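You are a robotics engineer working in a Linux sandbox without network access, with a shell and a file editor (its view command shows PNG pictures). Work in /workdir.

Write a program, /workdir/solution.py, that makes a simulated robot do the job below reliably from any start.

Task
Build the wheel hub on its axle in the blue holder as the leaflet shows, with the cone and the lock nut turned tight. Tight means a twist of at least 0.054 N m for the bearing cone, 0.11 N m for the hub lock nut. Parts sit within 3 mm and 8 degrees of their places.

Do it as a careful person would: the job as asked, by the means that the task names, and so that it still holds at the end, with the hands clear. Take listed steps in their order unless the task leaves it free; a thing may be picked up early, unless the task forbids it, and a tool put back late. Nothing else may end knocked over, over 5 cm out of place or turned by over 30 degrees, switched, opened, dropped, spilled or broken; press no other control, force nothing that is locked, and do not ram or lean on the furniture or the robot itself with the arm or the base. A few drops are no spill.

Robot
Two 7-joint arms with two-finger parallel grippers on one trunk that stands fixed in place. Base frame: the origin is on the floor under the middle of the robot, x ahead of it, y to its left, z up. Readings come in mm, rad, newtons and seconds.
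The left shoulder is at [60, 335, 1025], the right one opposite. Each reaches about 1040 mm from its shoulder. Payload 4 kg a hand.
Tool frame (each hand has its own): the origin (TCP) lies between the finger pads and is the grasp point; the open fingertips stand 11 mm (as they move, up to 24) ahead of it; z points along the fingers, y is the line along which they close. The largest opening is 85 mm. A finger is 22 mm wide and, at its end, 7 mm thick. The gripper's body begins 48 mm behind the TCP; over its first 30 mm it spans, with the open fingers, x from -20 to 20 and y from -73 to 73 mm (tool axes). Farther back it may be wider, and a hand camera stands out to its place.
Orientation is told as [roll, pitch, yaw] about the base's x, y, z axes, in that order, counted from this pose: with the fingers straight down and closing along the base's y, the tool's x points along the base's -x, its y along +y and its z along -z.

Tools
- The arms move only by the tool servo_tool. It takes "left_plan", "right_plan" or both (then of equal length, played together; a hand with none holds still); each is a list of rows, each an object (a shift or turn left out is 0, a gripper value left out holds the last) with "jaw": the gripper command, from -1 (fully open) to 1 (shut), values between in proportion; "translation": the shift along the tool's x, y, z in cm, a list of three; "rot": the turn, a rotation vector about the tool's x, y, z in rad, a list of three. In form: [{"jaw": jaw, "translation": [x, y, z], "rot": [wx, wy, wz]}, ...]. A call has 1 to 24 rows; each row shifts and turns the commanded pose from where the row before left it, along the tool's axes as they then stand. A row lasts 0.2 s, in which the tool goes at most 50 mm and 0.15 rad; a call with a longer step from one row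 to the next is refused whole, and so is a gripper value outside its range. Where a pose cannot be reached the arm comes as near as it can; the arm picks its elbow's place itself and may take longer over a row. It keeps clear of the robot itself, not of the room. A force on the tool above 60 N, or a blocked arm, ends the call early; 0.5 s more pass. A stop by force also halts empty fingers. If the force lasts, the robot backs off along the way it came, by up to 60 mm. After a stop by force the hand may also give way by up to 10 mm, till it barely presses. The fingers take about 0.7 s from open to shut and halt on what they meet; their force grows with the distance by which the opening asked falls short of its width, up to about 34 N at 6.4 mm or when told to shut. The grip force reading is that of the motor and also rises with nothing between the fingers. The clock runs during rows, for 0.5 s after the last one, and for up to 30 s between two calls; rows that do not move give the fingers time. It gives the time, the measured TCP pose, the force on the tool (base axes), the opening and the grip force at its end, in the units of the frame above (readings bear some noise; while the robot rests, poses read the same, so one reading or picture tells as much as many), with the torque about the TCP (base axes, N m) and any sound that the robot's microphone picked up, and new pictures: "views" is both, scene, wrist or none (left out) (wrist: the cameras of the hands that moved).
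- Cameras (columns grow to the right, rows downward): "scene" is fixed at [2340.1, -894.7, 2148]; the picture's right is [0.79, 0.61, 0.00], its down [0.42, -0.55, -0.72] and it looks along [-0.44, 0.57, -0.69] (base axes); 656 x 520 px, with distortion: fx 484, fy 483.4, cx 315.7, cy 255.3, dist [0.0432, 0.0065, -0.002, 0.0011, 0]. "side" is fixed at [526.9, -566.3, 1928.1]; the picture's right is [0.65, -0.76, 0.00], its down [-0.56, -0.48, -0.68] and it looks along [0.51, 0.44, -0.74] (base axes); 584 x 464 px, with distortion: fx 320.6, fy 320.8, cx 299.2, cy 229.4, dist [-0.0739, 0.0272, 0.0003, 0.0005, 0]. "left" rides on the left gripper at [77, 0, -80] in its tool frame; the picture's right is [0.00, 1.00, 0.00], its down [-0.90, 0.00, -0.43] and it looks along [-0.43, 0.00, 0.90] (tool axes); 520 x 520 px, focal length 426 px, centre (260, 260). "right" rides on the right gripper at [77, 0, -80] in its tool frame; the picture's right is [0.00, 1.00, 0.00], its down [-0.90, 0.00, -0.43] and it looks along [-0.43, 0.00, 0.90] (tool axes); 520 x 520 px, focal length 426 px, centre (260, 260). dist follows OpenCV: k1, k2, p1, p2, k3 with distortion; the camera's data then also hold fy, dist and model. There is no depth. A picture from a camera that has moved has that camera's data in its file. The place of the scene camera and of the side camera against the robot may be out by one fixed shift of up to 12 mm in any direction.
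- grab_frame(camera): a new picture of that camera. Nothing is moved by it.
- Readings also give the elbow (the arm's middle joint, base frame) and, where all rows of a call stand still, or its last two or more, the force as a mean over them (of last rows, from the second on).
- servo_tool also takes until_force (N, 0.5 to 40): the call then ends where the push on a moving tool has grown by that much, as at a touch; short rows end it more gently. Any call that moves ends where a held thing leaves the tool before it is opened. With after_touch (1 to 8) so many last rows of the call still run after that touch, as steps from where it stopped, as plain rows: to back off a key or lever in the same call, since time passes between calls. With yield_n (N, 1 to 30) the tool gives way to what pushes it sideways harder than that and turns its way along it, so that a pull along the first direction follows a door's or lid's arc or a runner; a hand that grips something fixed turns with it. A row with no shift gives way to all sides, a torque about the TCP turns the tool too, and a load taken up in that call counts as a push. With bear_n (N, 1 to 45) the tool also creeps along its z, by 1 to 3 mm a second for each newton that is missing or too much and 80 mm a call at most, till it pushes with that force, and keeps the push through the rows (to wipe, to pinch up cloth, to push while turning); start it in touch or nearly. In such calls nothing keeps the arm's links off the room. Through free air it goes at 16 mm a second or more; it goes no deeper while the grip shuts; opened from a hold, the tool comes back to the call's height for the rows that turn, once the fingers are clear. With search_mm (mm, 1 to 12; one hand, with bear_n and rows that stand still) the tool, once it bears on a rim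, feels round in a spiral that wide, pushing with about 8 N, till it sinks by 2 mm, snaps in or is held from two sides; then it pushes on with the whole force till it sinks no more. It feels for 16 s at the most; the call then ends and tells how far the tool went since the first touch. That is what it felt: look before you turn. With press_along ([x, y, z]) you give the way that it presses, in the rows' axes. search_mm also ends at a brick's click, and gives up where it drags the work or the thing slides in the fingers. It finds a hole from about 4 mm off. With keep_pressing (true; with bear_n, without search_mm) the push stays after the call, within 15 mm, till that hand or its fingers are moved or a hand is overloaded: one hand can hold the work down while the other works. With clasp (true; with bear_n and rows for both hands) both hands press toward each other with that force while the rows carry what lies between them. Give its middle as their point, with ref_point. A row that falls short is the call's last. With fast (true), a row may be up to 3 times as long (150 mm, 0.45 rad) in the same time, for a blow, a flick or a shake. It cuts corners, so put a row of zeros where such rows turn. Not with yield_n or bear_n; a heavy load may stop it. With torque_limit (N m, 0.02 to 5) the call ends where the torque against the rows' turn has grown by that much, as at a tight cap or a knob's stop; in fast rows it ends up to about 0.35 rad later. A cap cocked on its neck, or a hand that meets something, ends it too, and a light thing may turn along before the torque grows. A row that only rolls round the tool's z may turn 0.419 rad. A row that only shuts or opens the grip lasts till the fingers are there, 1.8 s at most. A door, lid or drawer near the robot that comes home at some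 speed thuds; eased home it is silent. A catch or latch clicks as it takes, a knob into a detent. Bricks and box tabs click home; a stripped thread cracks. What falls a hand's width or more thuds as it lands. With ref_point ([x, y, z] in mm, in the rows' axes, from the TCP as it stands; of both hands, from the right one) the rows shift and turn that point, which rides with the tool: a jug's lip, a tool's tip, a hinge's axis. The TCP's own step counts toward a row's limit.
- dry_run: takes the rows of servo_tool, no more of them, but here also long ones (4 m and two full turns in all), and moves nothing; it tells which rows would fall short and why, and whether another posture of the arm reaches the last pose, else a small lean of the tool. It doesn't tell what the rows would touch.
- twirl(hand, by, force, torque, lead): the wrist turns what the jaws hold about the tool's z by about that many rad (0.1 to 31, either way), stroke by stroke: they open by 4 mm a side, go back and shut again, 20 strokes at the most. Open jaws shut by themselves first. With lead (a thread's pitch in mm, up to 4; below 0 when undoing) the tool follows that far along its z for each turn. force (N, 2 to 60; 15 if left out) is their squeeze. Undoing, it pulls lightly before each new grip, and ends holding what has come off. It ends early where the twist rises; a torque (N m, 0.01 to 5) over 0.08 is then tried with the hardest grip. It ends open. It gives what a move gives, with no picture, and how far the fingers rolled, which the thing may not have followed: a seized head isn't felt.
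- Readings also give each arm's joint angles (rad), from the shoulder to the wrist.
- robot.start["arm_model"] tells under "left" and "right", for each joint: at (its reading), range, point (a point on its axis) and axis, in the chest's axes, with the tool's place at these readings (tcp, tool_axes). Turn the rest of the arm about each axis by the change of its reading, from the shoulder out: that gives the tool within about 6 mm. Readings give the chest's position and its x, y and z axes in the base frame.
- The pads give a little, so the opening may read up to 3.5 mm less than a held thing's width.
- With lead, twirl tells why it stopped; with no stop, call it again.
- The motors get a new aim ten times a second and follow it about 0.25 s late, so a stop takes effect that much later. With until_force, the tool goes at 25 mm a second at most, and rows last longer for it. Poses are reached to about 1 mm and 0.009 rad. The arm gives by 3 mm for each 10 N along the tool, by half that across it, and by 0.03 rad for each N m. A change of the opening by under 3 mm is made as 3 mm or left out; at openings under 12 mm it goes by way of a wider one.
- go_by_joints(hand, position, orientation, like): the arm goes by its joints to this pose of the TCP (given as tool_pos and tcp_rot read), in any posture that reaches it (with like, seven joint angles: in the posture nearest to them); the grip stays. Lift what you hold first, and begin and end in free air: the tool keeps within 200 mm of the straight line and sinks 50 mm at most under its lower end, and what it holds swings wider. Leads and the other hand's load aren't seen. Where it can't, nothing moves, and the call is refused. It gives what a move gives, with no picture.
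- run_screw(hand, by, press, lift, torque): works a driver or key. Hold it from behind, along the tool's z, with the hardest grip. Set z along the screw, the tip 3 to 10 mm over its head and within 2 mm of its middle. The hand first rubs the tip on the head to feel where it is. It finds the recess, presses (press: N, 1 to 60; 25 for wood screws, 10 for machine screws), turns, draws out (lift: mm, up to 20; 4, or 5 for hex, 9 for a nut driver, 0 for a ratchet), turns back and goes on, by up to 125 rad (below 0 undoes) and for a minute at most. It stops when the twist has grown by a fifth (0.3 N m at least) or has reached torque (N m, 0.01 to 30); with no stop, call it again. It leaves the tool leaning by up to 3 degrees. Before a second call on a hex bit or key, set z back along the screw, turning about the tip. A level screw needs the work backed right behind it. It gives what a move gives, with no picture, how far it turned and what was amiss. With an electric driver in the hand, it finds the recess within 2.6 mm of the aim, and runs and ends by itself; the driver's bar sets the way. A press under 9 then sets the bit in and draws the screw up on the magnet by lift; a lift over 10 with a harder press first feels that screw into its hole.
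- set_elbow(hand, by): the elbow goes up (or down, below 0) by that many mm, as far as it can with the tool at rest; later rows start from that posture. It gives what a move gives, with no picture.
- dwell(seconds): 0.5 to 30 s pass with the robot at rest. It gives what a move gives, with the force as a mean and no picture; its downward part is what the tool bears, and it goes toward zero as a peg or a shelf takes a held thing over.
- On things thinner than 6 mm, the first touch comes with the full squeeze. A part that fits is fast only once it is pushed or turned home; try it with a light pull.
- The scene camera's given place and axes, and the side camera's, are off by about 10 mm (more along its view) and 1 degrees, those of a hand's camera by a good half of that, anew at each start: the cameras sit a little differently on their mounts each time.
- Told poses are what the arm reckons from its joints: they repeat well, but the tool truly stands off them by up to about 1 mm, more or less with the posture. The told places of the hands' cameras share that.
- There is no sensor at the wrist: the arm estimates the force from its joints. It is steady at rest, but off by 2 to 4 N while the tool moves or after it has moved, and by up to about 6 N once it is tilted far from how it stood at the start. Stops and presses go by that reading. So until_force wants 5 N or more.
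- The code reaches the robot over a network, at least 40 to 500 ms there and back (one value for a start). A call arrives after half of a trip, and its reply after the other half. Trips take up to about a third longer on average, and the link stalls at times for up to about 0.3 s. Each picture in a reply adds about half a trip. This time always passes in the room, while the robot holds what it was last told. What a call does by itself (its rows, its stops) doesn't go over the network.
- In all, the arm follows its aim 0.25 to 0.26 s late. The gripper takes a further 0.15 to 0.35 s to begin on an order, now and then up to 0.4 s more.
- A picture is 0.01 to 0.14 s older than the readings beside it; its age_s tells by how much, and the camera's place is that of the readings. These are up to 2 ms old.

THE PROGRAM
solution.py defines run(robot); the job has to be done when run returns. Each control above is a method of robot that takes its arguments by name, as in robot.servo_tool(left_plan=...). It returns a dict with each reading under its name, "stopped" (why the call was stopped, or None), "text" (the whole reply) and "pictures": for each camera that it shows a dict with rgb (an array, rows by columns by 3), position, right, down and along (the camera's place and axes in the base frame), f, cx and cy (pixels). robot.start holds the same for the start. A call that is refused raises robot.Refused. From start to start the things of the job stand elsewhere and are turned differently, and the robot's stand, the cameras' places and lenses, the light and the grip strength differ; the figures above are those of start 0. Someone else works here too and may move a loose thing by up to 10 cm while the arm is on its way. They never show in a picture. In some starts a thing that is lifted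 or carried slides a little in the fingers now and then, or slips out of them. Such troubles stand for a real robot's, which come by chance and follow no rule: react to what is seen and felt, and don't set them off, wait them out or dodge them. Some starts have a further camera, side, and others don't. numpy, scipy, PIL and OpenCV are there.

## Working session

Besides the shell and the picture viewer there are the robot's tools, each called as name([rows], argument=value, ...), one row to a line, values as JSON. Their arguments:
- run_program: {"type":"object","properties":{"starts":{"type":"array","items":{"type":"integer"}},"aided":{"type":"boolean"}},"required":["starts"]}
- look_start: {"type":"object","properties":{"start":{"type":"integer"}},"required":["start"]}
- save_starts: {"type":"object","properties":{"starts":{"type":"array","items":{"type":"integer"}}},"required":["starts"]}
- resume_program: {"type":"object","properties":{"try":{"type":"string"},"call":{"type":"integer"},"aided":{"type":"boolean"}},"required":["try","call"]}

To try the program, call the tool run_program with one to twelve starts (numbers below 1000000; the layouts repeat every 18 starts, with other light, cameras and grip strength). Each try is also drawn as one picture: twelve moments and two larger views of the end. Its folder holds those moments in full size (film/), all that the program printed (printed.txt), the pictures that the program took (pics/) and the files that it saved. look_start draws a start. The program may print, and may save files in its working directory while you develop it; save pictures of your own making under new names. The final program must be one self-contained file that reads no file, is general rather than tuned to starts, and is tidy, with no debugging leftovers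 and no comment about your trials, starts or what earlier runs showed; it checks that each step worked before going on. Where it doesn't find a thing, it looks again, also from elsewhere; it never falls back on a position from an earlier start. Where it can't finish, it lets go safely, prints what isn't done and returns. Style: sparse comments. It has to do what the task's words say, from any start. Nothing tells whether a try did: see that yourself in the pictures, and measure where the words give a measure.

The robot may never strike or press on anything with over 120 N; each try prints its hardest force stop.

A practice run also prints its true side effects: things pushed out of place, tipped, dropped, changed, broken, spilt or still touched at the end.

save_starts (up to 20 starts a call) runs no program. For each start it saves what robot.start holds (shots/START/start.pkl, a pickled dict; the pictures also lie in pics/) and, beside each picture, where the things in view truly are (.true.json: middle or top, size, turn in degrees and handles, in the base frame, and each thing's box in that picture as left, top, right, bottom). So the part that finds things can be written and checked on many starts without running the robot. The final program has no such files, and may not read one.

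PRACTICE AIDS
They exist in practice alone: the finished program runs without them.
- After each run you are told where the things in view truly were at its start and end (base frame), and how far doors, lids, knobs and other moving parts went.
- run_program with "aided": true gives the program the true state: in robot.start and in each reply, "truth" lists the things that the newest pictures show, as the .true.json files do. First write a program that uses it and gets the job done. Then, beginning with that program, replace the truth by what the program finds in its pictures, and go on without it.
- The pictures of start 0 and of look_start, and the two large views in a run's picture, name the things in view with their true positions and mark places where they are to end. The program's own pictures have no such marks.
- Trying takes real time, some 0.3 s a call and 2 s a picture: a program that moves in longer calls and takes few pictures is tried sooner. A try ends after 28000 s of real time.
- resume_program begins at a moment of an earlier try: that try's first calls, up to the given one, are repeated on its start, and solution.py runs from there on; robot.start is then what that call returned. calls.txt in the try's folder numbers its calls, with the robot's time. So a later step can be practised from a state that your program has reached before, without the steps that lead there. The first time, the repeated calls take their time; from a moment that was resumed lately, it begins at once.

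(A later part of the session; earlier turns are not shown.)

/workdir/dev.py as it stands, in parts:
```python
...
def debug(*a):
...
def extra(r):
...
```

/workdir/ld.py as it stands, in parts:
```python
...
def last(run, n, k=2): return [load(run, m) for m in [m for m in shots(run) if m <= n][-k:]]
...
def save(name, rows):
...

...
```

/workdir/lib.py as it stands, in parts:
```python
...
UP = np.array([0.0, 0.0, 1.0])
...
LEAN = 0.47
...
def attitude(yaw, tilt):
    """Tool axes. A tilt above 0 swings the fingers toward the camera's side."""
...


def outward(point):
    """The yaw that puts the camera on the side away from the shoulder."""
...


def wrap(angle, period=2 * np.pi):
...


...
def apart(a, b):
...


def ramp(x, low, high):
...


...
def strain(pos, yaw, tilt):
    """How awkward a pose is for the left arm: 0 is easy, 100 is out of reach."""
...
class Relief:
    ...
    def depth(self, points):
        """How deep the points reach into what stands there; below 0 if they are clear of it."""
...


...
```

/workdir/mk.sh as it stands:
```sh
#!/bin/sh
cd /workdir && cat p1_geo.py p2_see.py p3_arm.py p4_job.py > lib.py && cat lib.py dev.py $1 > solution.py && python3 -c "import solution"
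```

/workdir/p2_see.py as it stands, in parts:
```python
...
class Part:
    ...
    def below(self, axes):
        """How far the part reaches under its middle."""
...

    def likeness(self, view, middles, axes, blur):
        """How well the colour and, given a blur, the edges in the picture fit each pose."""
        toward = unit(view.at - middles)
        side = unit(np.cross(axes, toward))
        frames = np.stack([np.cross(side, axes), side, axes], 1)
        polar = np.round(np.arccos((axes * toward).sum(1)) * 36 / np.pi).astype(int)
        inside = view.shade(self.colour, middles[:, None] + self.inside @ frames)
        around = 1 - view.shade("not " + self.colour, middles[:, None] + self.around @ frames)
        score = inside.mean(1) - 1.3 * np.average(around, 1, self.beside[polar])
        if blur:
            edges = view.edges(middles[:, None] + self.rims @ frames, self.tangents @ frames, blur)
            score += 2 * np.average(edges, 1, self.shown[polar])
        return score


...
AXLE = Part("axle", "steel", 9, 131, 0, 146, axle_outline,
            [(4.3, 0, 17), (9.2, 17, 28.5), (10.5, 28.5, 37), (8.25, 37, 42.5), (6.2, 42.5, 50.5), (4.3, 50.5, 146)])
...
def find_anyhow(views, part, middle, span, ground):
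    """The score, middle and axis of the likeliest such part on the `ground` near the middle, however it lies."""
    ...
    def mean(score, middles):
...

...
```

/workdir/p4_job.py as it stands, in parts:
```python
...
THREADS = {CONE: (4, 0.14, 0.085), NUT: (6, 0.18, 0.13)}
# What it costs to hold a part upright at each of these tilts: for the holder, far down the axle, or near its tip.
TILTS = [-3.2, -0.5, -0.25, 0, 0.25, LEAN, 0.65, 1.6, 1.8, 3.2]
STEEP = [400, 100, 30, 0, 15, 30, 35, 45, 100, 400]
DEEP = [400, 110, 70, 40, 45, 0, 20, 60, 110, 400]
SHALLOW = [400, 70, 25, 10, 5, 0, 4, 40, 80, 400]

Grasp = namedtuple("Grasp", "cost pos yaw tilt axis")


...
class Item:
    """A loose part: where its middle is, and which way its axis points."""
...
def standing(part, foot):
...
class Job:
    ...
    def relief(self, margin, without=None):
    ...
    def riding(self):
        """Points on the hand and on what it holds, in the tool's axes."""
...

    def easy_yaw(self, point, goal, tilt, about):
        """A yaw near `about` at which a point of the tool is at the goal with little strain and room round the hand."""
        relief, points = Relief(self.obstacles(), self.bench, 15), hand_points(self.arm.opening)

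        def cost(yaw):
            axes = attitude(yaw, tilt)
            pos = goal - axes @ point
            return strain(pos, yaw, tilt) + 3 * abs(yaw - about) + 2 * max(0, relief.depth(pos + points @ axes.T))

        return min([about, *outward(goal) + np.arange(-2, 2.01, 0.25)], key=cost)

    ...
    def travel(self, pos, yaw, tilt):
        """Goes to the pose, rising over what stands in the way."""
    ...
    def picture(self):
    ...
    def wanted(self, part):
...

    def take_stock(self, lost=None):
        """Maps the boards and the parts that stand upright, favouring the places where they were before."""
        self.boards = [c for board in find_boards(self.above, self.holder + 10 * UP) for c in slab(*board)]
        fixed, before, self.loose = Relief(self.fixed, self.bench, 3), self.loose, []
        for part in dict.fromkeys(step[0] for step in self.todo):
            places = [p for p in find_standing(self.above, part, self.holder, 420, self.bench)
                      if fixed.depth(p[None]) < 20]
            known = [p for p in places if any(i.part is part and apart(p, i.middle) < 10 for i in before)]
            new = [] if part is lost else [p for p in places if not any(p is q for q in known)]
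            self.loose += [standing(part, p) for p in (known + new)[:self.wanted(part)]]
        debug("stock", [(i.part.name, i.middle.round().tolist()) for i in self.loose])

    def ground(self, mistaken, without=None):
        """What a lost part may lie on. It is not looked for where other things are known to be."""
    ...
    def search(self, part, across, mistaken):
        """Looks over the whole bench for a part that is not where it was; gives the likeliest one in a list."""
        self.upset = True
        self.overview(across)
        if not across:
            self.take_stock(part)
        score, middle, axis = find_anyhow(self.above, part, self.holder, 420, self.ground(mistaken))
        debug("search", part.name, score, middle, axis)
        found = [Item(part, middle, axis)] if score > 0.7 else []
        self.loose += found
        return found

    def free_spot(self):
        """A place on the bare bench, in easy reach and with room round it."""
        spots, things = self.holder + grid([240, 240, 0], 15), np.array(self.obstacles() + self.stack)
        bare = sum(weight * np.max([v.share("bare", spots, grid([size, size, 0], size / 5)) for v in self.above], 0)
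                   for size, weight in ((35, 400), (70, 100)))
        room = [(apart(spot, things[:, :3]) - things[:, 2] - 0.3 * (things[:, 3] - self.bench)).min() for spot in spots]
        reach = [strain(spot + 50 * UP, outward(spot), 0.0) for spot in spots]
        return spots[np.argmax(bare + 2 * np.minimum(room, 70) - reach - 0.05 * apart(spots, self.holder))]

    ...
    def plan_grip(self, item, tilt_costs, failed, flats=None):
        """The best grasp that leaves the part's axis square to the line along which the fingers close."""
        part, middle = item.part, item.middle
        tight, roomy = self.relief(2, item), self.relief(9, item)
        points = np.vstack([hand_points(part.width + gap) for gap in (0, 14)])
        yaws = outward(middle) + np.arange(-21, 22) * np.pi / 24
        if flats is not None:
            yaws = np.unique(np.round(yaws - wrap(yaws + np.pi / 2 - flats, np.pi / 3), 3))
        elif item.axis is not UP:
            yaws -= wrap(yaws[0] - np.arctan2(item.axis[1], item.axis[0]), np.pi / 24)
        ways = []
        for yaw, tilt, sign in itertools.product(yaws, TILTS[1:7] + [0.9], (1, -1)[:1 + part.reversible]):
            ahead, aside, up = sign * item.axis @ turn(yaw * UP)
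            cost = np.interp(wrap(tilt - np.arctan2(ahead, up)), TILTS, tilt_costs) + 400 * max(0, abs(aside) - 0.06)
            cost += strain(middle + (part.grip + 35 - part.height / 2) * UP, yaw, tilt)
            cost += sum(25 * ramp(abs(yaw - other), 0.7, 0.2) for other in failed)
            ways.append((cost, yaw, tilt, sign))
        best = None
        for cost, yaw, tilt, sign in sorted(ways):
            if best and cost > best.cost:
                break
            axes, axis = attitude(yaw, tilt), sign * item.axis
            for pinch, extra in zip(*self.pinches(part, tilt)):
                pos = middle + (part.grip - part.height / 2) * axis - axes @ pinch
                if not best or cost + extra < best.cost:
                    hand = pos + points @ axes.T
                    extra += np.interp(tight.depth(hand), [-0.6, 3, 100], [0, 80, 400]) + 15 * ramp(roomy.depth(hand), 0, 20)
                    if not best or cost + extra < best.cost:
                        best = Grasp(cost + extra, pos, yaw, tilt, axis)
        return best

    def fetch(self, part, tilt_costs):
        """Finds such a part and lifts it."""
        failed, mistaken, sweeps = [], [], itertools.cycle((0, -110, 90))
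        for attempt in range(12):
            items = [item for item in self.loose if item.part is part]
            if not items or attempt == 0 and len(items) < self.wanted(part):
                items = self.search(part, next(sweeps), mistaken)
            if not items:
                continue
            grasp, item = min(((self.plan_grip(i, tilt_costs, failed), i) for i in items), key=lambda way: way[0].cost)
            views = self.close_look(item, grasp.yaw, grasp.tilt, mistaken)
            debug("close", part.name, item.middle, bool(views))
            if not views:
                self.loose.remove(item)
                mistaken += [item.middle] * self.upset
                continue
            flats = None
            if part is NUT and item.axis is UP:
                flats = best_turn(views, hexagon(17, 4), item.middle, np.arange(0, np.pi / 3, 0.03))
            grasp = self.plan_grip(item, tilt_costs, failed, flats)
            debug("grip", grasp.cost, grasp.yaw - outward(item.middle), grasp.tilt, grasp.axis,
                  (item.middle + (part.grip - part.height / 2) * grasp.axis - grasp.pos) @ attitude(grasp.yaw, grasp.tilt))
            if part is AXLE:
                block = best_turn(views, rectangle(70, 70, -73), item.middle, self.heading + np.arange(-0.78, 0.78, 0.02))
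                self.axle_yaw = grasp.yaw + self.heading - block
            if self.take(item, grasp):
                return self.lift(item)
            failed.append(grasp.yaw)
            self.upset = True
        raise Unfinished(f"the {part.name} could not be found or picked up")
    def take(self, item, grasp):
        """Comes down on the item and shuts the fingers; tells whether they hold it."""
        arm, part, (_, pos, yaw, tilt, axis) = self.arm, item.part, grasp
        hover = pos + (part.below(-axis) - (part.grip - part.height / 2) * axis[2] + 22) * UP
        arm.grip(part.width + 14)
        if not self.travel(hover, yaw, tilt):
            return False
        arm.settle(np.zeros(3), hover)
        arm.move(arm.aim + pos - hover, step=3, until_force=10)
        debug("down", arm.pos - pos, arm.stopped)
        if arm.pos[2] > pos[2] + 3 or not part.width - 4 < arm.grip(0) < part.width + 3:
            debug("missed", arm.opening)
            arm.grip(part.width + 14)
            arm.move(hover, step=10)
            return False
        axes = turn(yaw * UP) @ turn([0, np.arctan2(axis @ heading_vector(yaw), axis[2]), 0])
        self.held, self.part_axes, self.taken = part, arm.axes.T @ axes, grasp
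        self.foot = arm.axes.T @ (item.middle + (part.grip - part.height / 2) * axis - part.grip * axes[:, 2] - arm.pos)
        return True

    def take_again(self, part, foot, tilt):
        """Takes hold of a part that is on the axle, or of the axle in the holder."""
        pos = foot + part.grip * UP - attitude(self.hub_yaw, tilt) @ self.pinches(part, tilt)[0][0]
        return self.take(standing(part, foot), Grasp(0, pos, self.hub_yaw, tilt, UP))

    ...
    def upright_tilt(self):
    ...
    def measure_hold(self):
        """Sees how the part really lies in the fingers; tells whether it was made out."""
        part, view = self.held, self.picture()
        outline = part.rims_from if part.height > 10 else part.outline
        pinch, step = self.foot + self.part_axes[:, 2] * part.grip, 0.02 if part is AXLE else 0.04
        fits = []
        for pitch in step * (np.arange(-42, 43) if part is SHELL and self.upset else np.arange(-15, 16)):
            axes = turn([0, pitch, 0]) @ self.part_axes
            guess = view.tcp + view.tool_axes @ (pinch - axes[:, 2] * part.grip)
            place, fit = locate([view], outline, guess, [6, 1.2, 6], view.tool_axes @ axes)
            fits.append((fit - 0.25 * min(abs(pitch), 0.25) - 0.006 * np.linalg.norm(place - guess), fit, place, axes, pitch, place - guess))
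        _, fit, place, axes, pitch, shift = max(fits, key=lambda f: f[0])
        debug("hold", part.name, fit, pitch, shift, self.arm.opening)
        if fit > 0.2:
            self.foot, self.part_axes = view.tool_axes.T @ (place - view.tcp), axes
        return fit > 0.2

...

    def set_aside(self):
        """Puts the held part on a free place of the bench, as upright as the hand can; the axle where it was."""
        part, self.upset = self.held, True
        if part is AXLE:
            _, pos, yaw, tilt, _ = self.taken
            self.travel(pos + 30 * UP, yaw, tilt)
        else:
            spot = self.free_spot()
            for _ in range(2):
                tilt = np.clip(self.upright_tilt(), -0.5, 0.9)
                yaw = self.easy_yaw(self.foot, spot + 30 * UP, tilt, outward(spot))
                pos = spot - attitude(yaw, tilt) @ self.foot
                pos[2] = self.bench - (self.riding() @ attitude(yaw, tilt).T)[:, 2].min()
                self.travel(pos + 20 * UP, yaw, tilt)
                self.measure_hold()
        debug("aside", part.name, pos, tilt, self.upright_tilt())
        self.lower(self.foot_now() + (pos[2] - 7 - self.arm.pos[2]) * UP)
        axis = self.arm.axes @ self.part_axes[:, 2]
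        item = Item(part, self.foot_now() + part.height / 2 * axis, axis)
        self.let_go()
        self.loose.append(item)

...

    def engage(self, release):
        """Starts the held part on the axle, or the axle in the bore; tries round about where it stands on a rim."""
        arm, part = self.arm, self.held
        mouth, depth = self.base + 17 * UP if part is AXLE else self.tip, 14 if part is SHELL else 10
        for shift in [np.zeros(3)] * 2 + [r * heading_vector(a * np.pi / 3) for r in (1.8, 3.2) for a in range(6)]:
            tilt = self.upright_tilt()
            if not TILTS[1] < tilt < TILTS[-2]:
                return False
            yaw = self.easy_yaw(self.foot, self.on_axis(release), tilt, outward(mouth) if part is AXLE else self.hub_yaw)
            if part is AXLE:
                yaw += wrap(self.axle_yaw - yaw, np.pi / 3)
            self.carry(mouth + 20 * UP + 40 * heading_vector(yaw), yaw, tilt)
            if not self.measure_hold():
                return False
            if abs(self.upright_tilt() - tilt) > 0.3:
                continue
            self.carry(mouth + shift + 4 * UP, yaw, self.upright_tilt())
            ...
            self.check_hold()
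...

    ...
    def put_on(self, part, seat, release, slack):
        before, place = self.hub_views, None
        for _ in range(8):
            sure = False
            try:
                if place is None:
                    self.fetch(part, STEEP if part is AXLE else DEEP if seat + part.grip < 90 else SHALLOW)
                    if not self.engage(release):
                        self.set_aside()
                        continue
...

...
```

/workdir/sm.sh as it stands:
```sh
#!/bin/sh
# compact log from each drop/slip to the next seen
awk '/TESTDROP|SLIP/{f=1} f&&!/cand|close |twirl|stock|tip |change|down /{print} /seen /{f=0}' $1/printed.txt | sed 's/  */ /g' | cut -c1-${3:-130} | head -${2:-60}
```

```bash
cd /workdir && ./sm.sh runs/028_start15 130; grep -h "UNWIND\|REFUSED" runs/028_*/printed.txt
```

```text
[132 252s] TESTDROP hub shell
[134 256s] SLIP hub shell [186.5 564.24 786.71] [-261.7 71.81 8.23] 0
[139 265s] T hub shell [248.0, 538.0, 778.0] 60.0 90 [744.0, 813.0]
[139 265s] T axle block [315.0, 515.0, 764.0] -46.0 0 [750.0, 777.0]
[145 275s] search hub shell 0.805 [465.78 482.34 792.95] [ 0.48 -0.38 -0.79]
[153 297s] lies hub shell 0.607 [466.5 492.82 791.71] [ 0.5 -0.01 -0.86]
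[162 317s] search hub shell 0.718 [436.31 478.43 789.01] [-0.07 -0.22 0.97]
[165 326s] UNWIND [ 2.43 -0.58 1.95 2.25 1.25 1.08 -2.29]
[172 347s] lies hub shell 0.59 [451.13 475.07 793.6 ] [-0. -0.59 -0.81]
[182 368s] search hub shell 1.219 [247.39 539.15 779.88] [-0.88 0.48 0.03]
[189 384s] lies hub shell 1.233 [249.11 539.43 778.36] [ 0.88 -0.48 0.01]
[189 384s] grip 22.216 -1.323 -0.5 [ 0.88 -0.48 0.01] [3.19 0. 7.89]
[201 421s] T hub shell [432.0, 456.0, 976.0] 79.0 2 [941.0, 1010.0]
[201 421s] hold hub shell 0.283 0.04 [-0.2 -0.79 -1.19] 54.0
[207 436s] lower [ 0.06 0.31 -0.38] 131.618 False
[208 441s] lower [ 0.26 0.02 -0.64] 51.061 False
[209 444s] lower [0.23 0.17 1.68] 38.877 False
[214 452s] T hub shell [450.0, 490.0, 850.0] 80.0 1 [816.0, 883.0]
[214 452s] T ball cage [449.0, 491.0, 823.0] 80.0 1 [819.0, 827.0]
[214 452s] T dust ring [450.0, 491.0, 816.0] 110.0 0 [814.0, 819.0]
[216 455s] seen hub shell [ 1.21 -2.25 1.1 ] 0.464
[294 596s] TESTDROP bearing cone
[296 600s] SLIP bearing cone [679.19 490.65 786.36] [231. -1.78 7.88] 0
[308 623s] search bearing cone 1.335 [629.85 281.3 767.78] [-0.3 0.36 0.88]
[310 635s] SHORT [-16.28 11.45 24.57] -0.236 0.001 [ 0.28 1.39 0.69 0.04 -0.29 2. -2.16]
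[315 640s] lies bearing cone 1.066 [631.65 285.18 768.11] [-0.41 0.08 0.91]
[325 661s] search bearing cone 1.543 [636.1 506.98 762.35] [ 0.01 0.04 -1. ]
[332 673s] lies bearing cone 1.519 [636.25 506.17 761.91] [-0.04 0.04 -1. ]
[332 673s] grip 309.396 1.879 -0.5 [-0.04 0.04 -1. ] [ 9.6 -0. 21.63]
[341 698s] T bearing cone [546.0, 617.0, 788.0] -42.0 100 [772.0, 805.0]
[341 698s] hold bearing cone 0.481 -0.04 [-1.33 0.04 0.54] 21.2
[344 703s] T bearing cone [547.0, 617.0, 789.0] -36.0 100 [773.0, 804.0]
[344 703s] hold bearing cone 0.46 0.0 [-0.09 -0.29 0.49] 20.8
[344 703s] aside bearing cone [534.59 610.45 774.65] 0.9 2.627
[345 710s] lower [-0.28 -0.81 6.77] -7.179 True
[351 721s] T dust ring [450.0, 489.0, 886.0] 87.0 17 [878.0, 894.0]
[351 721s] T ball cage [450.0, 490.0, 880.0] -48.0 17 [871.0, 889.0]
[351 721s] T bearing cone [541.0, 606.0, 759.0] -82.0 74 [742.0, 776.0]
[355 726s] lies bearing cone 1.3 [539.52 608.23 759.17] [0.86 0.4 0.32]
[355 726s] grip 7.806 -0.077 -0.5 [0.86 0.4 0.32] [ 3.19 -0. 18.43]
[365 749s] T bearing cone [434.0, 456.0, 957.0] -71.0 1 [946.0, 968.0]
[365 749s] hold bearing cone 0.389 0.0 [-0.48 -1.08 3.41] 20.4
[369 758s] lower [ 0.48 -0.67 -0.35] 135.648 False
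[370 760s] lower [-0.06 0.13 0.75] 111.748 False
[371 762s] lower [ 0.14 -0.27 9.76] 106.262 True
[372 767s] wiggle [ 1.01 -0.18 106.03] None
[377 775s] T dust ring [451.0, 490.0, 883.0] 82.0 3 [880.0, 886.0]
[377 775s] T ball cage [450.0, 490.0, 876.0] -50.0 1 [872.0, 880.0]
[377 775s] T ball cage [449.0, 492.0, 823.0] 79.0 1 [819.0, 827.0]
[377 775s] T dust ring [450.0, 492.0, 816.0] 109.0 0 [814.0, 819.0]
[377 775s] T bearing cone [450.0, 492.0, 891.0] -71.0 3 [879.0, 902.0]
[379 778s] seen bearing cone [ 0.87 -0.5 2.95] 0.437
[426 1016s] TESTDROP brass spacer
[428 1021s] SLIP brass spacer [593.78 246.45 805.47] [ 145.58 -245.99 26.99] 0
[434 1035s] T brass spacer [607.0, 215.0, 758.0] 15.0 130 [747.0, 770.0]
[434 1035s] UNWIND [-2.59 0.49 -2.03 2.05 0.78 0.99 -0.78]
[444 1061s] search brass spacer 1.942 [607.2 218.37 762.95] [ 0.61 -0.57 0.55]
[451 1076s] lies brass spacer 1.896 [606.59 218.67 760.45] [ 0.56 -0.57 0.6 ]
[451 1076s] grip 106.126 -0.588 -0.5 [ 0.56 -0.57 0.6 ] [ 7. 0. 19.6]
[461 1097s] STOP servo_tool stopped in row 11 (left hand): the held thing left the tool; the commanded pose is now the measured on
[461 1097s] TEXT ['heard: thud']
[461 1097s] SHORT [ 60.44 -73.64 -46.23] -0.533 -0.298 [ 0.25 0.33 0.43 1.94 -0.17 0.77 -0.09]
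[461 1097s] SLIP brass spacer [483.7 378.46 894.19] [ 35.51 -113.98 115.71] 0.0
[466 1108s] T brass spacer [498.0, 456.0, 759.0] -124.0 90 [748.0, 770.0]
[466 1108s] T hub lock nut [627.0, 290.0, 772.0] -43.0 0 [768.0, 776.0]
[468 1111s] T hub parts board [590.0, 324.0, 762.0] -43.0 0 [750.0, 774.0]
[472 1117s] search brass spacer 1.292 [498.46 457.33 759.69] [-0.83 0.56 0.01]
[479 1132s] lies brass spacer 1.927 [498.26 458.81 761.06] [ 0.82 -0.58 0.03]
[479 1132s] grip 117.144 -0.889 -0.5 [ 0.82 -0.58 0.03] [ 3.19 0. 19.6 ]
[484 1143s] missed 32.8
[486 1146s] SHORT [-1.15 -0.62 -4.26] -0.005 0.0 [ 0.34 1.02 0.8 1.41 -0.29 1.26 1.03]
[494 1159s] lies brass spacer 1.921 [498.33 458.82 761.3 ] [ 0.82 -0.57 0.05]
[494 1159s] grip 140.28 -0.884 -0.5 [ 0.82 -0.57 0.05] [ 3.19 0. 19.6 ]
[497 1167s] missed 32.4
[507 1183s] lies brass spacer 1.927 [498.47 458.81 760.54] [ 0.82 -0.57 0.04]
[507 1183s] grip 168.902 -0.879 -0.5 [ 0.82 -0.57 0.04] [ 3.19 -0. 19.6 ]
[511 1193s] missed 32.4
[521 1214s] lies brass spacer 1.928 [499.36 457.33 759.25] [-0.82 0.57 -0. ]
[521 1214s] grip 176.928 2.129 0.9 [ 0.82 -0.57 0. ] [-9.6 -0. 22.4]
[529 1234s] T brass spacer [580.0, 536.0, 780.0] -132.0 168 [775.0, 785.0]
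[529 1234s] hold brass spacer 0.684 0.2 [-3.33 -6.29 -4.11] 17.6
[531 1236s] T brass spacer [584.0, 541.0, 782.0] -132.0 168 [777.0, 787.0]
[531 1236s] hold brass spacer 0.711 0.0 [-2.78 -7.08 -2.83] 17.6
[531 1236s] aside brass spacer [594.15 560.36 779.74] -0.5 -0.865
[532 1242s] lower [0.85 0.92 4.52] -25.798 False
[538 1259s] T brass spacer [586.0, 546.0, 752.0] -131.0 180 [750.0, 755.0]
[539 1262s] SHORT [-27.22 9.59 -1.97] 0.003 0.007 [-0.57 1.45 0.32 0.04 -0.62 2.02 2.41]
[542 1265s] lies brass spacer 2.092 [586.62 548.55 752.9 ] [-0.05 0.02 1. ]
[542 1265s] grip 40.686 0.0 0 [0. 0. 1.] [ 0. 0. 21.8]
[552 1290s] T brass spacer [423.0, 460.0, 945.0] -103.0 180 [943.0, 948.0]
[552 1290s] hold brass spacer 0.766 0.0 [0.76 0.46 2.25] 18.0
[558 1300s] lower [-0.11 0.93 1.05] 137.051 False
[559 1304s] lower [-0.32 0.34 -0.05] 119.95 False
[564 1312s] T brass spacer [448.0, 491.0, 897.0] -110.0 180 [894.0, 899.0]
[566 1314s] seen brass spacer [ 0.32 0.28 -2.15] 0.526
[165 326s] UNWIND [ 2.43 -0.58  1.95  2.25  1.25  1.08 -2.29]
[434 1035s] UNWIND [-2.59  0.49 -2.03  2.05  0.78  0.99 -0.78]
```

```bash
cd /workdir && grep -v "cand" runs/028_start2/printed.txt | sed 's/  */ /g' | cut -c1-150 | sed -n '10,75p' | grep -v "close\|stock"; echo; grep -v "cand" runs/028_start9/printed.txt | sed 's/  */ /g' | cut -c1-150 | sed -n '22,60p' | grep -v "close\|stock"
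```

```text
[48 81s] T axle block [597.0, 259.0, 764.0] -124.0 0 [750.0, 777.0]
[54 90s] search axle 1.081 [624.43 417.52 770.2 ] [ 0.77 -0.59 0.23]
[62 111s] lies axle 1.276 [626.5 415.64 757.6 ] [ 0.79 -0.61 -0.05]
[62 111s] grip 387.901 -0.798 0.25 [ 0.79 -0.61 -0.05] [ 7. -0. 20.7]
[66 123s] down [-0.46 0.15 3.05] None
[66 123s] missed 24.0
[76 137s] lies axle 1.286 [626.42 415.48 758.2 ] [ 0.79 -0.61 -0.07]
[76 137s] grip 408.453 -0.801 0.25 [ 0.79 -0.61 -0.07] [ 7. -0. 19.7]
[82 151s] down [-0.23 0.26 4.24] None
[82 151s] missed 24.0
[86 158s] SHORT [ 0.37 -0.04 -4.13] 0.001 -0.002 [-0.32 0.71 -0.23 1.32 -0.03 0.95 0.83]
[92 165s] lies axle 1.3 [626.49 415.47 757.98] [ 0.79 -0.61 -0.08]
[92 165s] grip 447.72 -0.798 0.25 [ 0.79 -0.61 -0.08] [ 7. 0. 20.7]
[96 178s] down [-0.16 0.28 4.25] None
[96 178s] missed 24.0
[98 181s] SHORT [ 0.54 0.18 -4.89] 0.002 0.0 [-0.31 0.85 -0.21 1.43 -0.04 0.71 0.86]
[102 188s] T leaflet [716.0, 605.0, 883.0] -73.0 0 [750.0, 1015.0]
[106 192s] lies axle 1.31 [626.37 415.5 757.73] [ 0.79 -0.61 -0.07]
[106 192s] grip 464.587 -0.8 0.25 [ 0.79 -0.61 -0.07] [ 7. -0. 19.7]
[110 204s] down [-0.81 0.38 4.84] None
[110 204s] missed 24.0
[112 207s] SHORT [ 0.89 -1.02 -3.85] -0.001 -0.003 [-0.31 0.85 -0.23 1.43 -0.02 0.71 0.86]
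[120 219s] lies axle 1.308 [626.44 415.39 757.71] [ 0.79 -0.61 -0.07]
[120 219s] grip 496.712 -0.797 0.25 [ 0.79 -0.61 -0.07] [ 7. -0. 20.7]
[127 234s] down [-0.54 0.65 4.15] None
[127 234s] missed 24.0
[129 237s] SHORT [ 0.56 -0.65 -4.11] 0.0 0.0 [-0.31 0.85 -0.22 1.43 -0.04 0.71 0.86]
[137 249s] lies axle 1.324 [626.54 415.44 757.84] [ 0.79 -0.61 -0.07]
[137 249s] grip 521.127 -0.798 0.25 [ 0.79 -0.61 -0.07] [ 7. 0. 20.7]
[144 265s] down [-1.22 0.12 4.5 ] stopped in row 14 (left hand): the force on the tool changed by as much as was asked; the commanded pose now lies on
[144 265s] missed 23.6
[150 282s] SHORT [-6.92 1.44 -3.5 ] -0.336 -0.025 [ 0.13 1.16 0.46 0.04 0.02 2.06 -1.71]
[151 282s] T leaflet [717.0, 605.0, 883.0] -72.0 0 [750.0, 1015.0]
[155 286s] lies axle 1.206 [626.74 415.19 759.82] [ 0.79 -0.61 -0.02]
[155 286s] grip 503.818 2.342 -0.25 [ 0.79 -0.61 -0.02] [-7. 0. 19.7]
[162 303s] down [-0.38 -0.14 1.94] None
[166 311s] aside axle [663.38 386.84 775.86] -0.25 -1.849
[168 318s] lower [ 0.26 -0.19 8. ] -14.277 True
[175 336s] T hub axle [631.0, 420.0, 759.0] -140.0 93 [741.0, 776.0]
[175 336s] T leaflet [718.0, 606.0, 883.0] -72.0 0 [750.0, 1015.0]
[179 341s] lies axle 1.283 [631.11 420.77 757.6 ] [ 0.77 -0.64 -0.07]
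[179 341s] grip 452.449 -0.713 0.25 [ 0.77 -0.64 -0.07] [ 9.6 0. 21.9]
[186 356s] down [0.39 0.1 3.52] None
[186 356s] missed 23.2
[196 371s] lies axle 1.296 [630.96 420.79 758.03] [ 0.77 -0.64 -0.08]
[196 371s] grip 477.366 -0.713 0.25 [ 0.77 -0.64 -0.08] [ 9.6 -0. 19.7]
[203 387s] down [-0. -1.94 5.97] stopped in row 14 (left hand): the force on the tool changed by as much as was asked; the commanded pose now lies on 
[203 387s] missed 22.8
[209 397s] T leaflet [719.0, 607.0, 883.0] -72.0 0 [750.0, 1015.0]
[213 402s] lies axle 1.284 [631.01 420.73 757.68] [ 0.77 -0.64 -0.07]
[213 402s] grip 491.098 -0.714 0 [ 0.77 -0.64 -0.07] [ 7. 0. 19.7]
[218 415s] down [-0.6 0.52 1.29] None
[223 426s] T hub axle [629.0, 136.0, 887.0] -18.0 5 [813.0, 960.0]
[223 426s] hold axle 0.299 0.12 [ 4.42 0.11 -3.88] 8.4
[226 433s] lower [0.59 0.39 7.24] 14.237 True

[94 197s] lies axle 1.231 [648.78 103.96 762.59] [ 1. -0. -0.04]
[94 197s] grip 113.319 0.373 0 [ 1. -0. -0.04] [-9.6 -0. 19.7]
[100 213s] down [-0.73 0.33 -0.69] None
[105 223s] T hub axle [626.0, 77.0, 886.0] 148.0 2 [812.0, 959.0]
[105 223s] hold axle 0.316 0.16 [3.39 0.84 3.37] 8.4
[109 231s] SHORT [ 1.92 -1.01 4.87] 0.04 0.009 [ 1.54 1.42 1.27 2.1 -0.38 -0.54 -1.11]
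[111 234s] lower [-1.45 2.01 13.91] 20.906 True
[114 238s] T hub axle [611.0, 78.0, 884.0] 148.0 7 [810.0, 958.0]
[114 238s] hold axle 0.34 0.02 [0.59 0.17 0.46] 8.4
[120 250s] lower [0.51 0.26 0.62] 7.619 False
[121 252s] lower [1.37 0.19 7.62] 4.624 True
[123 255s] STOP servo_tool stopped in row 2 (left hand): the torque grew by the amount asked; the commanded pose is now the measured one
[123 255s] twist stopped in row 2 (left hand): the torque grew by the amount asked; the commanded pose is now the measured one
[124 257s] lower [1.35 1.06 7.62] 4.618 True
[129 267s] T hub axle [566.0, 52.0, 758.0] -56.0 93 [742.0, 775.0]
[129 267s] T hub shell [552.0, 80.0, 783.0] 15.0 0 [750.0, 816.0]
[131 270s] change 0.018
[140 286s] search axle 0.982 [588.12 -22.88 818.36] [0.2 0.22 0.95]
[147 308s] lies axle 0.969 [580.91 -42.09 818.96] [ 0.07 -0.25 0.96]
[147 308s] grip 17.076 -0.551 0 [ 0.07 -0.25 0.96] [ 0. 0. 11.7]
[155 329s] down [0.23 0.04 0.08] None
[156 331s] missed 0.0
[161 345s] SHORT [ 1.79 3.8 -2.18] -0.059 -0.018 [ 0.93 1.23 0.24 0.04 0.24 1.92 -1.58]
[166 351s] lies axle 0.999 [580.38 -44.5 818.06] [ 0.05 -0.31 0.95]
[166 351s] grip 19.402 2.09 0.25 [ 0.05 -0.31 0.95] [-1.6 -0. 11.7]
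[171 365s] down [-0.85 0.25 0.01] None
[172 367s] missed 0.0
[182 386s] lies axle 0.937 [579.62 -38.18 819.94] [ 0.05 -0.18 0.98]
[182 386s] grip 24.574 -1.078 -0.25 [ 0.05 -0.18 0.98] [ 1.6 -0. 11.7]
[189 402s] down [0.29 0.6 0.41] None
[190 404s] missed 0.0
[197 422s] SHORT [ 3.12 6.4 -0.96] -0.052 -0.013 [ 1.03 0.77 0.14 1.02 0.35 1.45 -1.8 ]
[200 425s] lies axle 0.978 [578.3 -31.36 820.39] [ 0.01 -0. 1. ]
```

```bash
cd /workdir && cat > t2.py <<'E'
from ld import *
a=last("runs/028_start2",62,3); b=last("runs/028_start9",94,3)
save("v/a.png",[[v.rgb for v in a],[v.rgb for v in b]])
E
python3 t2.py
```

```text
(no output)
```

View /workdir/v/a.png

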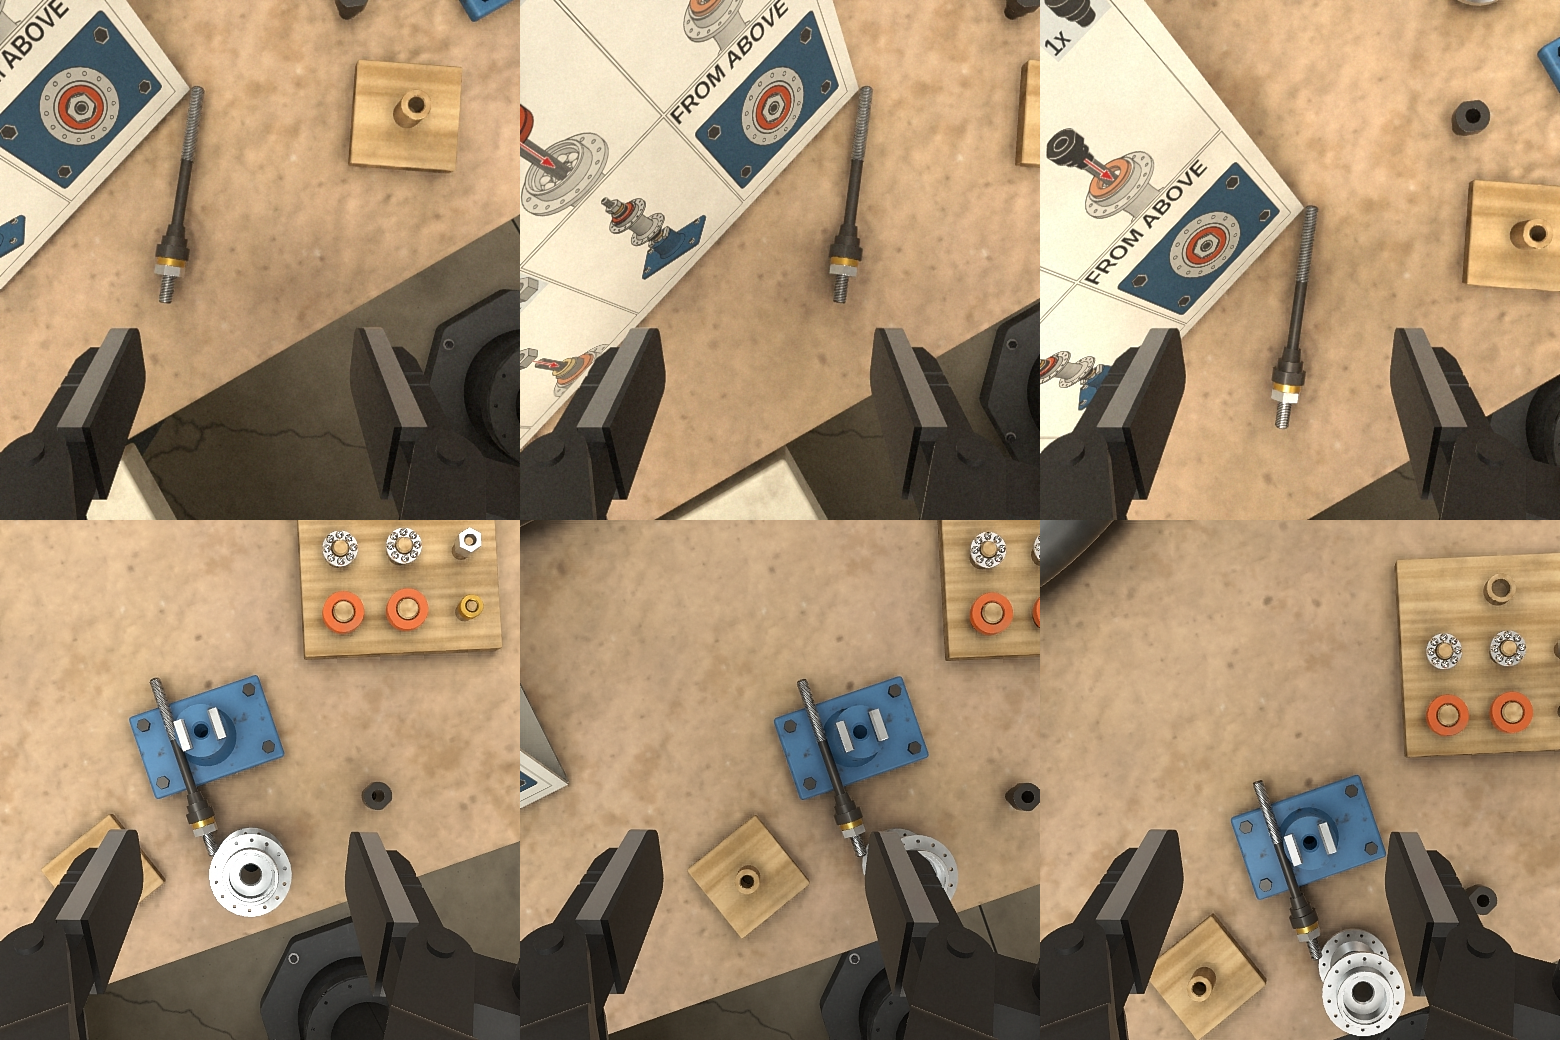

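```bash
cd /workdir && python3 - <<'E'
s=open('p2_see.py').read()
old="""        score = inside.mean(1) - 1.3 * np.average(around, 1, self.beside[polar])
"""
new="""        halves = [inside[:, side * self.inside[:, 2] >= 0].mean(1) for side in (-1, 1)]
        score = np.minimum(*halves) - 1.3 * np.average(around, 1, self.beside[polar])
"""
assert old in s
s=s.replace(old,new)
open('p2_see.py','w').write(s)

s=open('p4_job.py').read()
def rep(old,new,n=1):
    global s
    assert s.count(old)>=1,old
    s=s.replace(old,new)
rep('''# What it costs to hold a part upright at each of these tilts: for the holder, far down the axle, or near its tip.
TILTS = [-3.2, -0.5, -0.25, 0, 0.25, LEAN, 0.65, 1.6, 1.8, 3.2]
STEEP = [400, 100, 30, 0, 15, 30, 35, 45, 100, 400]
DEEP = [400, 110, 70, 40, 45, 0, 20, 60, 110, 400]
SHALLOW = [400, 70, 25, 10, 5, 0, 4, 40, 80, 400]

Grasp = namedtuple("Grasp", "cost pos yaw tilt axis")
''','''# Tilts of the hand, and what it costs to hold a part upright at each: for the holder, for a place far down
# the axle, or for one near its tip. Above 100 the part has to be put down and taken anew.
STEEP = [-0.85, -0.7, 0, 0.25, LEAN, 0.6], [150, 50, 0, 15, 30, 150]
DEEP = [-3.2, -0.5, -0.25, 0, 0.25, LEAN, 0.65, 1.6, 1.8, 3.2], [400, 100, 70, 40, 45, 0, 20, 60, 100, 400]
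SHALLOW = [-3.2, -0.5, -0.25, 0, LEAN, 0.65, 1.6, 1.8, 3.2], [400, 70, 25, 10, 0, 4, 50, 100, 400]
PICKING_TILTS = -0.5, -0.25, 0, 0.25, LEAN, 0.65, 0.9

Grasp = namedtuple("Grasp", "cost pos yaw tilt axis grip")
''')
rep('''    def easy_yaw(self, point, goal, tilt, about):''','''    def easy_yaw(self, point, goal, tilt, about, extra=lambda yaw: 0):''')
rep('''            return strain(pos, yaw, tilt) + 3 * abs(yaw - about) + 2 * max(0, relief.depth(pos + points @ axes.T))

        return min([about, *outward(goal) + np.arange(-2, 2.01, 0.25)], key=cost)''','''            return strain(pos, yaw, tilt) + 3 * abs(yaw - about) + 2 * max(0, relief.depth(pos + points @ axes.T))

        return min([about, *outward(goal) + np.arange(-2, 2.01, 0.25)], key=lambda yaw: cost(yaw) + extra(yaw))''')
rep('''    def take_stock(self, lost=None):''','''    def take_stock(self, mistaken=()):''')
rep('''                      if fixed.depth(p[None]) < 20]
            known = [p for p in places if any(i.part is part and apart(p, i.middle) < 10 for i in before)]
            new = [] if part is lost else [p for p in places if not any(p is q for q in known)]
            self.loose += [standing(part, p) for p in (known + new)[:self.wanted(part)]]
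''','''                      if fixed.depth(p[None]) < 20 and all(apart(p, wrong) > 15 for wrong in mistaken)]
            places.sort(key=lambda p: sum(1 - 2 * (i.part is part) for i in before if apart(p, i.middle) < 10))
            self.loose += [standing(part, p) for p in places[:self.wanted(part)]]
''')
rep('''        """Looks over the whole bench for a part that is not where it was; gives the likeliest one in a list."""''',
    '''        """Looks over the whole bench for such parts; gives those found, or just one that has fallen over."""''')
rep('''            self.take_stock(part)
        score, middle, axis = find_anyhow(self.above, part, self.holder, 420, self.ground(mistaken))
        debug("search", part.name, score, middle, axis)
        found = [Item(part, middle, axis)] if score > 0.7 else []
        self.loose += found
        return found
''','''            self.take_stock(mistaken)
        if len(self.known(part)) < self.wanted(part):
            score, middle, axis = find_anyhow(self.above, part, self.holder, 420, self.ground(mistaken))
            debug("search", part.name, score, middle, axis)
            if score > 0.6:
                self.loose.append(Item(part, middle, axis))
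                return self.loose[-1:]
        return self.known(part)
''')
rep('''    def take_stock(''','''    def known(self, part):
        return [item for item in self.loose if item.part is part]

    def take_stock(''')
rep("2 * np.minimum(room, 70)","2 * np.minimum(room, 100)")
rep('''        ways = []
        for yaw, tilt, sign in itertools.product(yaws, TILTS[1:7] + [0.9], (1, -1)[:1 + part.reversible]):''','''        grips = (100, 70, part.grip) if part is AXLE and item.axis[2] < 0.7 else (part.grip,)
        ways = []
        for yaw, tilt, sign in itertools.product(yaws, PICKING_TILTS, (1, -1)[:1 + part.reversible]):''')
rep('''np.interp(wrap(tilt - np.arctan2(ahead, up)), TILTS, tilt_costs) + 400 * max(0, abs(aside) - 0.06)
            cost += strain(middle + (part.grip + 35 - part.height / 2) * UP, yaw, tilt)
            cost += sum(25 * ramp(abs(yaw - other), 0.7, 0.2) for other in failed)
            ways.append((cost, yaw, tilt, sign))
        best = None
        for cost, yaw, tilt, sign in sorted(ways):''','''np.interp(wrap(tilt - np.arctan2(ahead, up)), *tilt_costs) + 400 * max(0, abs(aside) - 0.06)
            cost += strain(middle + (grips[0] - part.height / 2) * sign * item.axis + 35 * UP, yaw, tilt)
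            cost += sum(25 * ramp(abs(yaw - other), 0.7, 0.2) for other in failed)
            ways += [(cost + 5 * i, yaw, tilt, sign, grip) for i, grip in enumerate(grips)]
        best = None
        for cost, yaw, tilt, sign, grip in sorted(ways):''')
rep('''                pos = middle + (part.grip - part.height / 2) * axis - axes @ pinch''','''                pos = middle + (grip - part.height / 2) * axis - axes @ pinch''')
rep("Grasp(cost + extra, pos, yaw, tilt, axis)","Grasp(cost + extra, pos, yaw, tilt, axis, grip)")
rep("            items = [item for item in self.loose if item.part is part]\n","            items = self.known(part)\n")
rep("(item.middle + (part.grip - part.height / 2) * grasp.axis - grasp.pos) @ attitude(grasp.yaw, grasp.tilt))","grasp.grip, (item.middle + (grasp.grip - part.height / 2) * grasp.axis - grasp.pos) @ attitude(grasp.yaw, grasp.tilt))")
rep('''(_, pos, yaw, tilt, axis) = self.arm, item.part, grasp
        hover = pos + (part.below(-axis) - (part.grip - part.height / 2) * axis[2] + 22) * UP''','''(_, pos, yaw, tilt, axis, grip) = self.arm, item.part, grasp
        hover = pos + (part.below(-axis) - (grip - part.height / 2) * axis[2] + 22) * UP''')
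rep("(item.middle + (part.grip - part.height / 2) * axis - part.grip * axes[:, 2] - arm.pos)","(item.middle + (grip - part.height / 2) * axis - grip * axes[:, 2] - arm.pos)\n        debug(\"took\", arm.opening)")
rep("Grasp(0, pos, self.hub_yaw, tilt, UP))","Grasp(0, pos, self.hub_yaw, tilt, UP, part.grip))")
rep('''        part, view = self.held, self.picture()''','''        part, grip, view = self.held, self.taken.grip, self.picture()''')
rep("self.foot + self.part_axes[:, 2] * part.grip, 0.02","self.foot + self.part_axes[:, 2] * grip, 0.02")
rep("(pinch - axes[:, 2] * part.grip)","(pinch - axes[:, 2] * grip)")
a=s.index("    def set_aside(self):"); b=s.index("        debug(\"aside\"")
s=s[:a]+'''    def laying_pose(self, spot, tilt_costs):
        """The pose that sets the held part on the spot as upright as may be, the axle flat, and easy to take."""
        part, axis = self.held, self.part_axes[:, 2]
        middle = self.foot + part.height / 2 * axis
        tilt = np.clip(wrap(self.upright_tilt() + np.pi / 2, np.pi) if part is AXLE else self.upright_tilt(), -0.5, 0.9)

        def taking(yaw):
            laid = attitude(yaw, tilt) @ axis
            return self.plan_grip(Item(part, spot + part.below(laid) * UP, laid), tilt_costs, []).cost

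        yaw = self.easy_yaw(middle, spot + 30 * UP, tilt, outward(spot), taking)
        pos = spot - attitude(yaw, tilt) @ middle
        pos[2] = self.bench - (self.riding() @ attitude(yaw, tilt).T)[:, 2].min()
        return pos, yaw, tilt

    def set_aside(self, tilt_costs=STEEP):
        """Puts the held part on a free place of the bench, or the axle back where it stood."""
        part, self.upset = self.held, True
        if part is AXLE and self.taken.axis is UP:
            pos, yaw, tilt = self.taken[1:4]
            self.travel(pos + 30 * UP, yaw, tilt)
        else:
            spot = self.free_spot()
            for _ in range(2):
                pos, yaw, tilt = self.laying_pose(spot, tilt_costs)
                self.travel(pos + 20 * UP, yaw, tilt)
                self.measure_hold()
'''+s[b:]
rep("    def engage(self, release):","    def engage(self, release, tilt_costs):")
rep("            if not TILTS[1] < tilt < TILTS[-2]:","            if np.interp(tilt, *tilt_costs) > 100:")
rep('''        before, place = self.hub_views, None
''','''        before, place = self.hub_views, None
        tilt_costs = STEEP if part is AXLE else DEEP if seat + part.grip < 90 else SHALLOW
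''')
rep('''                    self.fetch(part, STEEP if part is AXLE else DEEP if seat + part.grip < 90 else SHALLOW)
                    if not self.engage(release):
                        self.set_aside()''','''                    self.fetch(part, tilt_costs)
                    if not self.engage(release, tilt_costs):
                        self.set_aside(tilt_costs)''')
open('p4_job.py','w').write(s)
E
./mk.sh; cat s7.py | head -60
```

```text
from s5 import *
from s1 import drops
mode = sys.argv[1]
def lean(part, a): return np.degrees(np.arccos(abs(a[2]) if part.reversible else a[2]))
if mode == "close":
    res = {}
    for run in RUNS:
        if "025" in run: continue
        for n, txt in events(run, "close"):
            name = txt.split("[")[0].strip(); x = np.array(re.findall(r"-?\d+\.?\d*", txt), float); part = PARTS[name]
            vs = last(run, n, 2); bench = vs[0].d["bench"]
            s, m, a = find_anyhow(vs, part, x[:3], 20, Relief([], bench, 0))
            if len(x) < 6: print("none", run, n, name, s); continue
            e = m - part.height / 2 * UP - x[3:6]
            r = np.r_[s, e, lean(part, a)]; res.setdefault(name, []).append(r)
            if np.abs(e).max() > 2.5 or r[4] > 11: print(run, n, name, r)
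    for k, r in res.items(): print(k, len(r), np.min(r, 0), np.median(r, 0), np.max(r, 0))
else:
    for run, n, name, c, tilt in drops([f"runs/025_start{s}" for s in (200, 201, 203, 205, 206)]):
        vs = last(run, n, 3); part = PARTS[name]; g = Relief([], vs[0].d["bench"], 0)
        s, m, a = find_anyhow(vs, part, c + [3, -2, 0], 20, g)
        others = [f"{p.name.split()[-1]} {find_anyhow(vs, p, c, 12, g)[0]:.2f}" for p in PARTS.values() if p is not part and part.colour == "steel" == p.colour and p not in (SHELL,)]
        print(run[-3:], f"{name:13s} {s:.2f}", m - c, tilt, round(lean(part, a)), others, flush=True)
```

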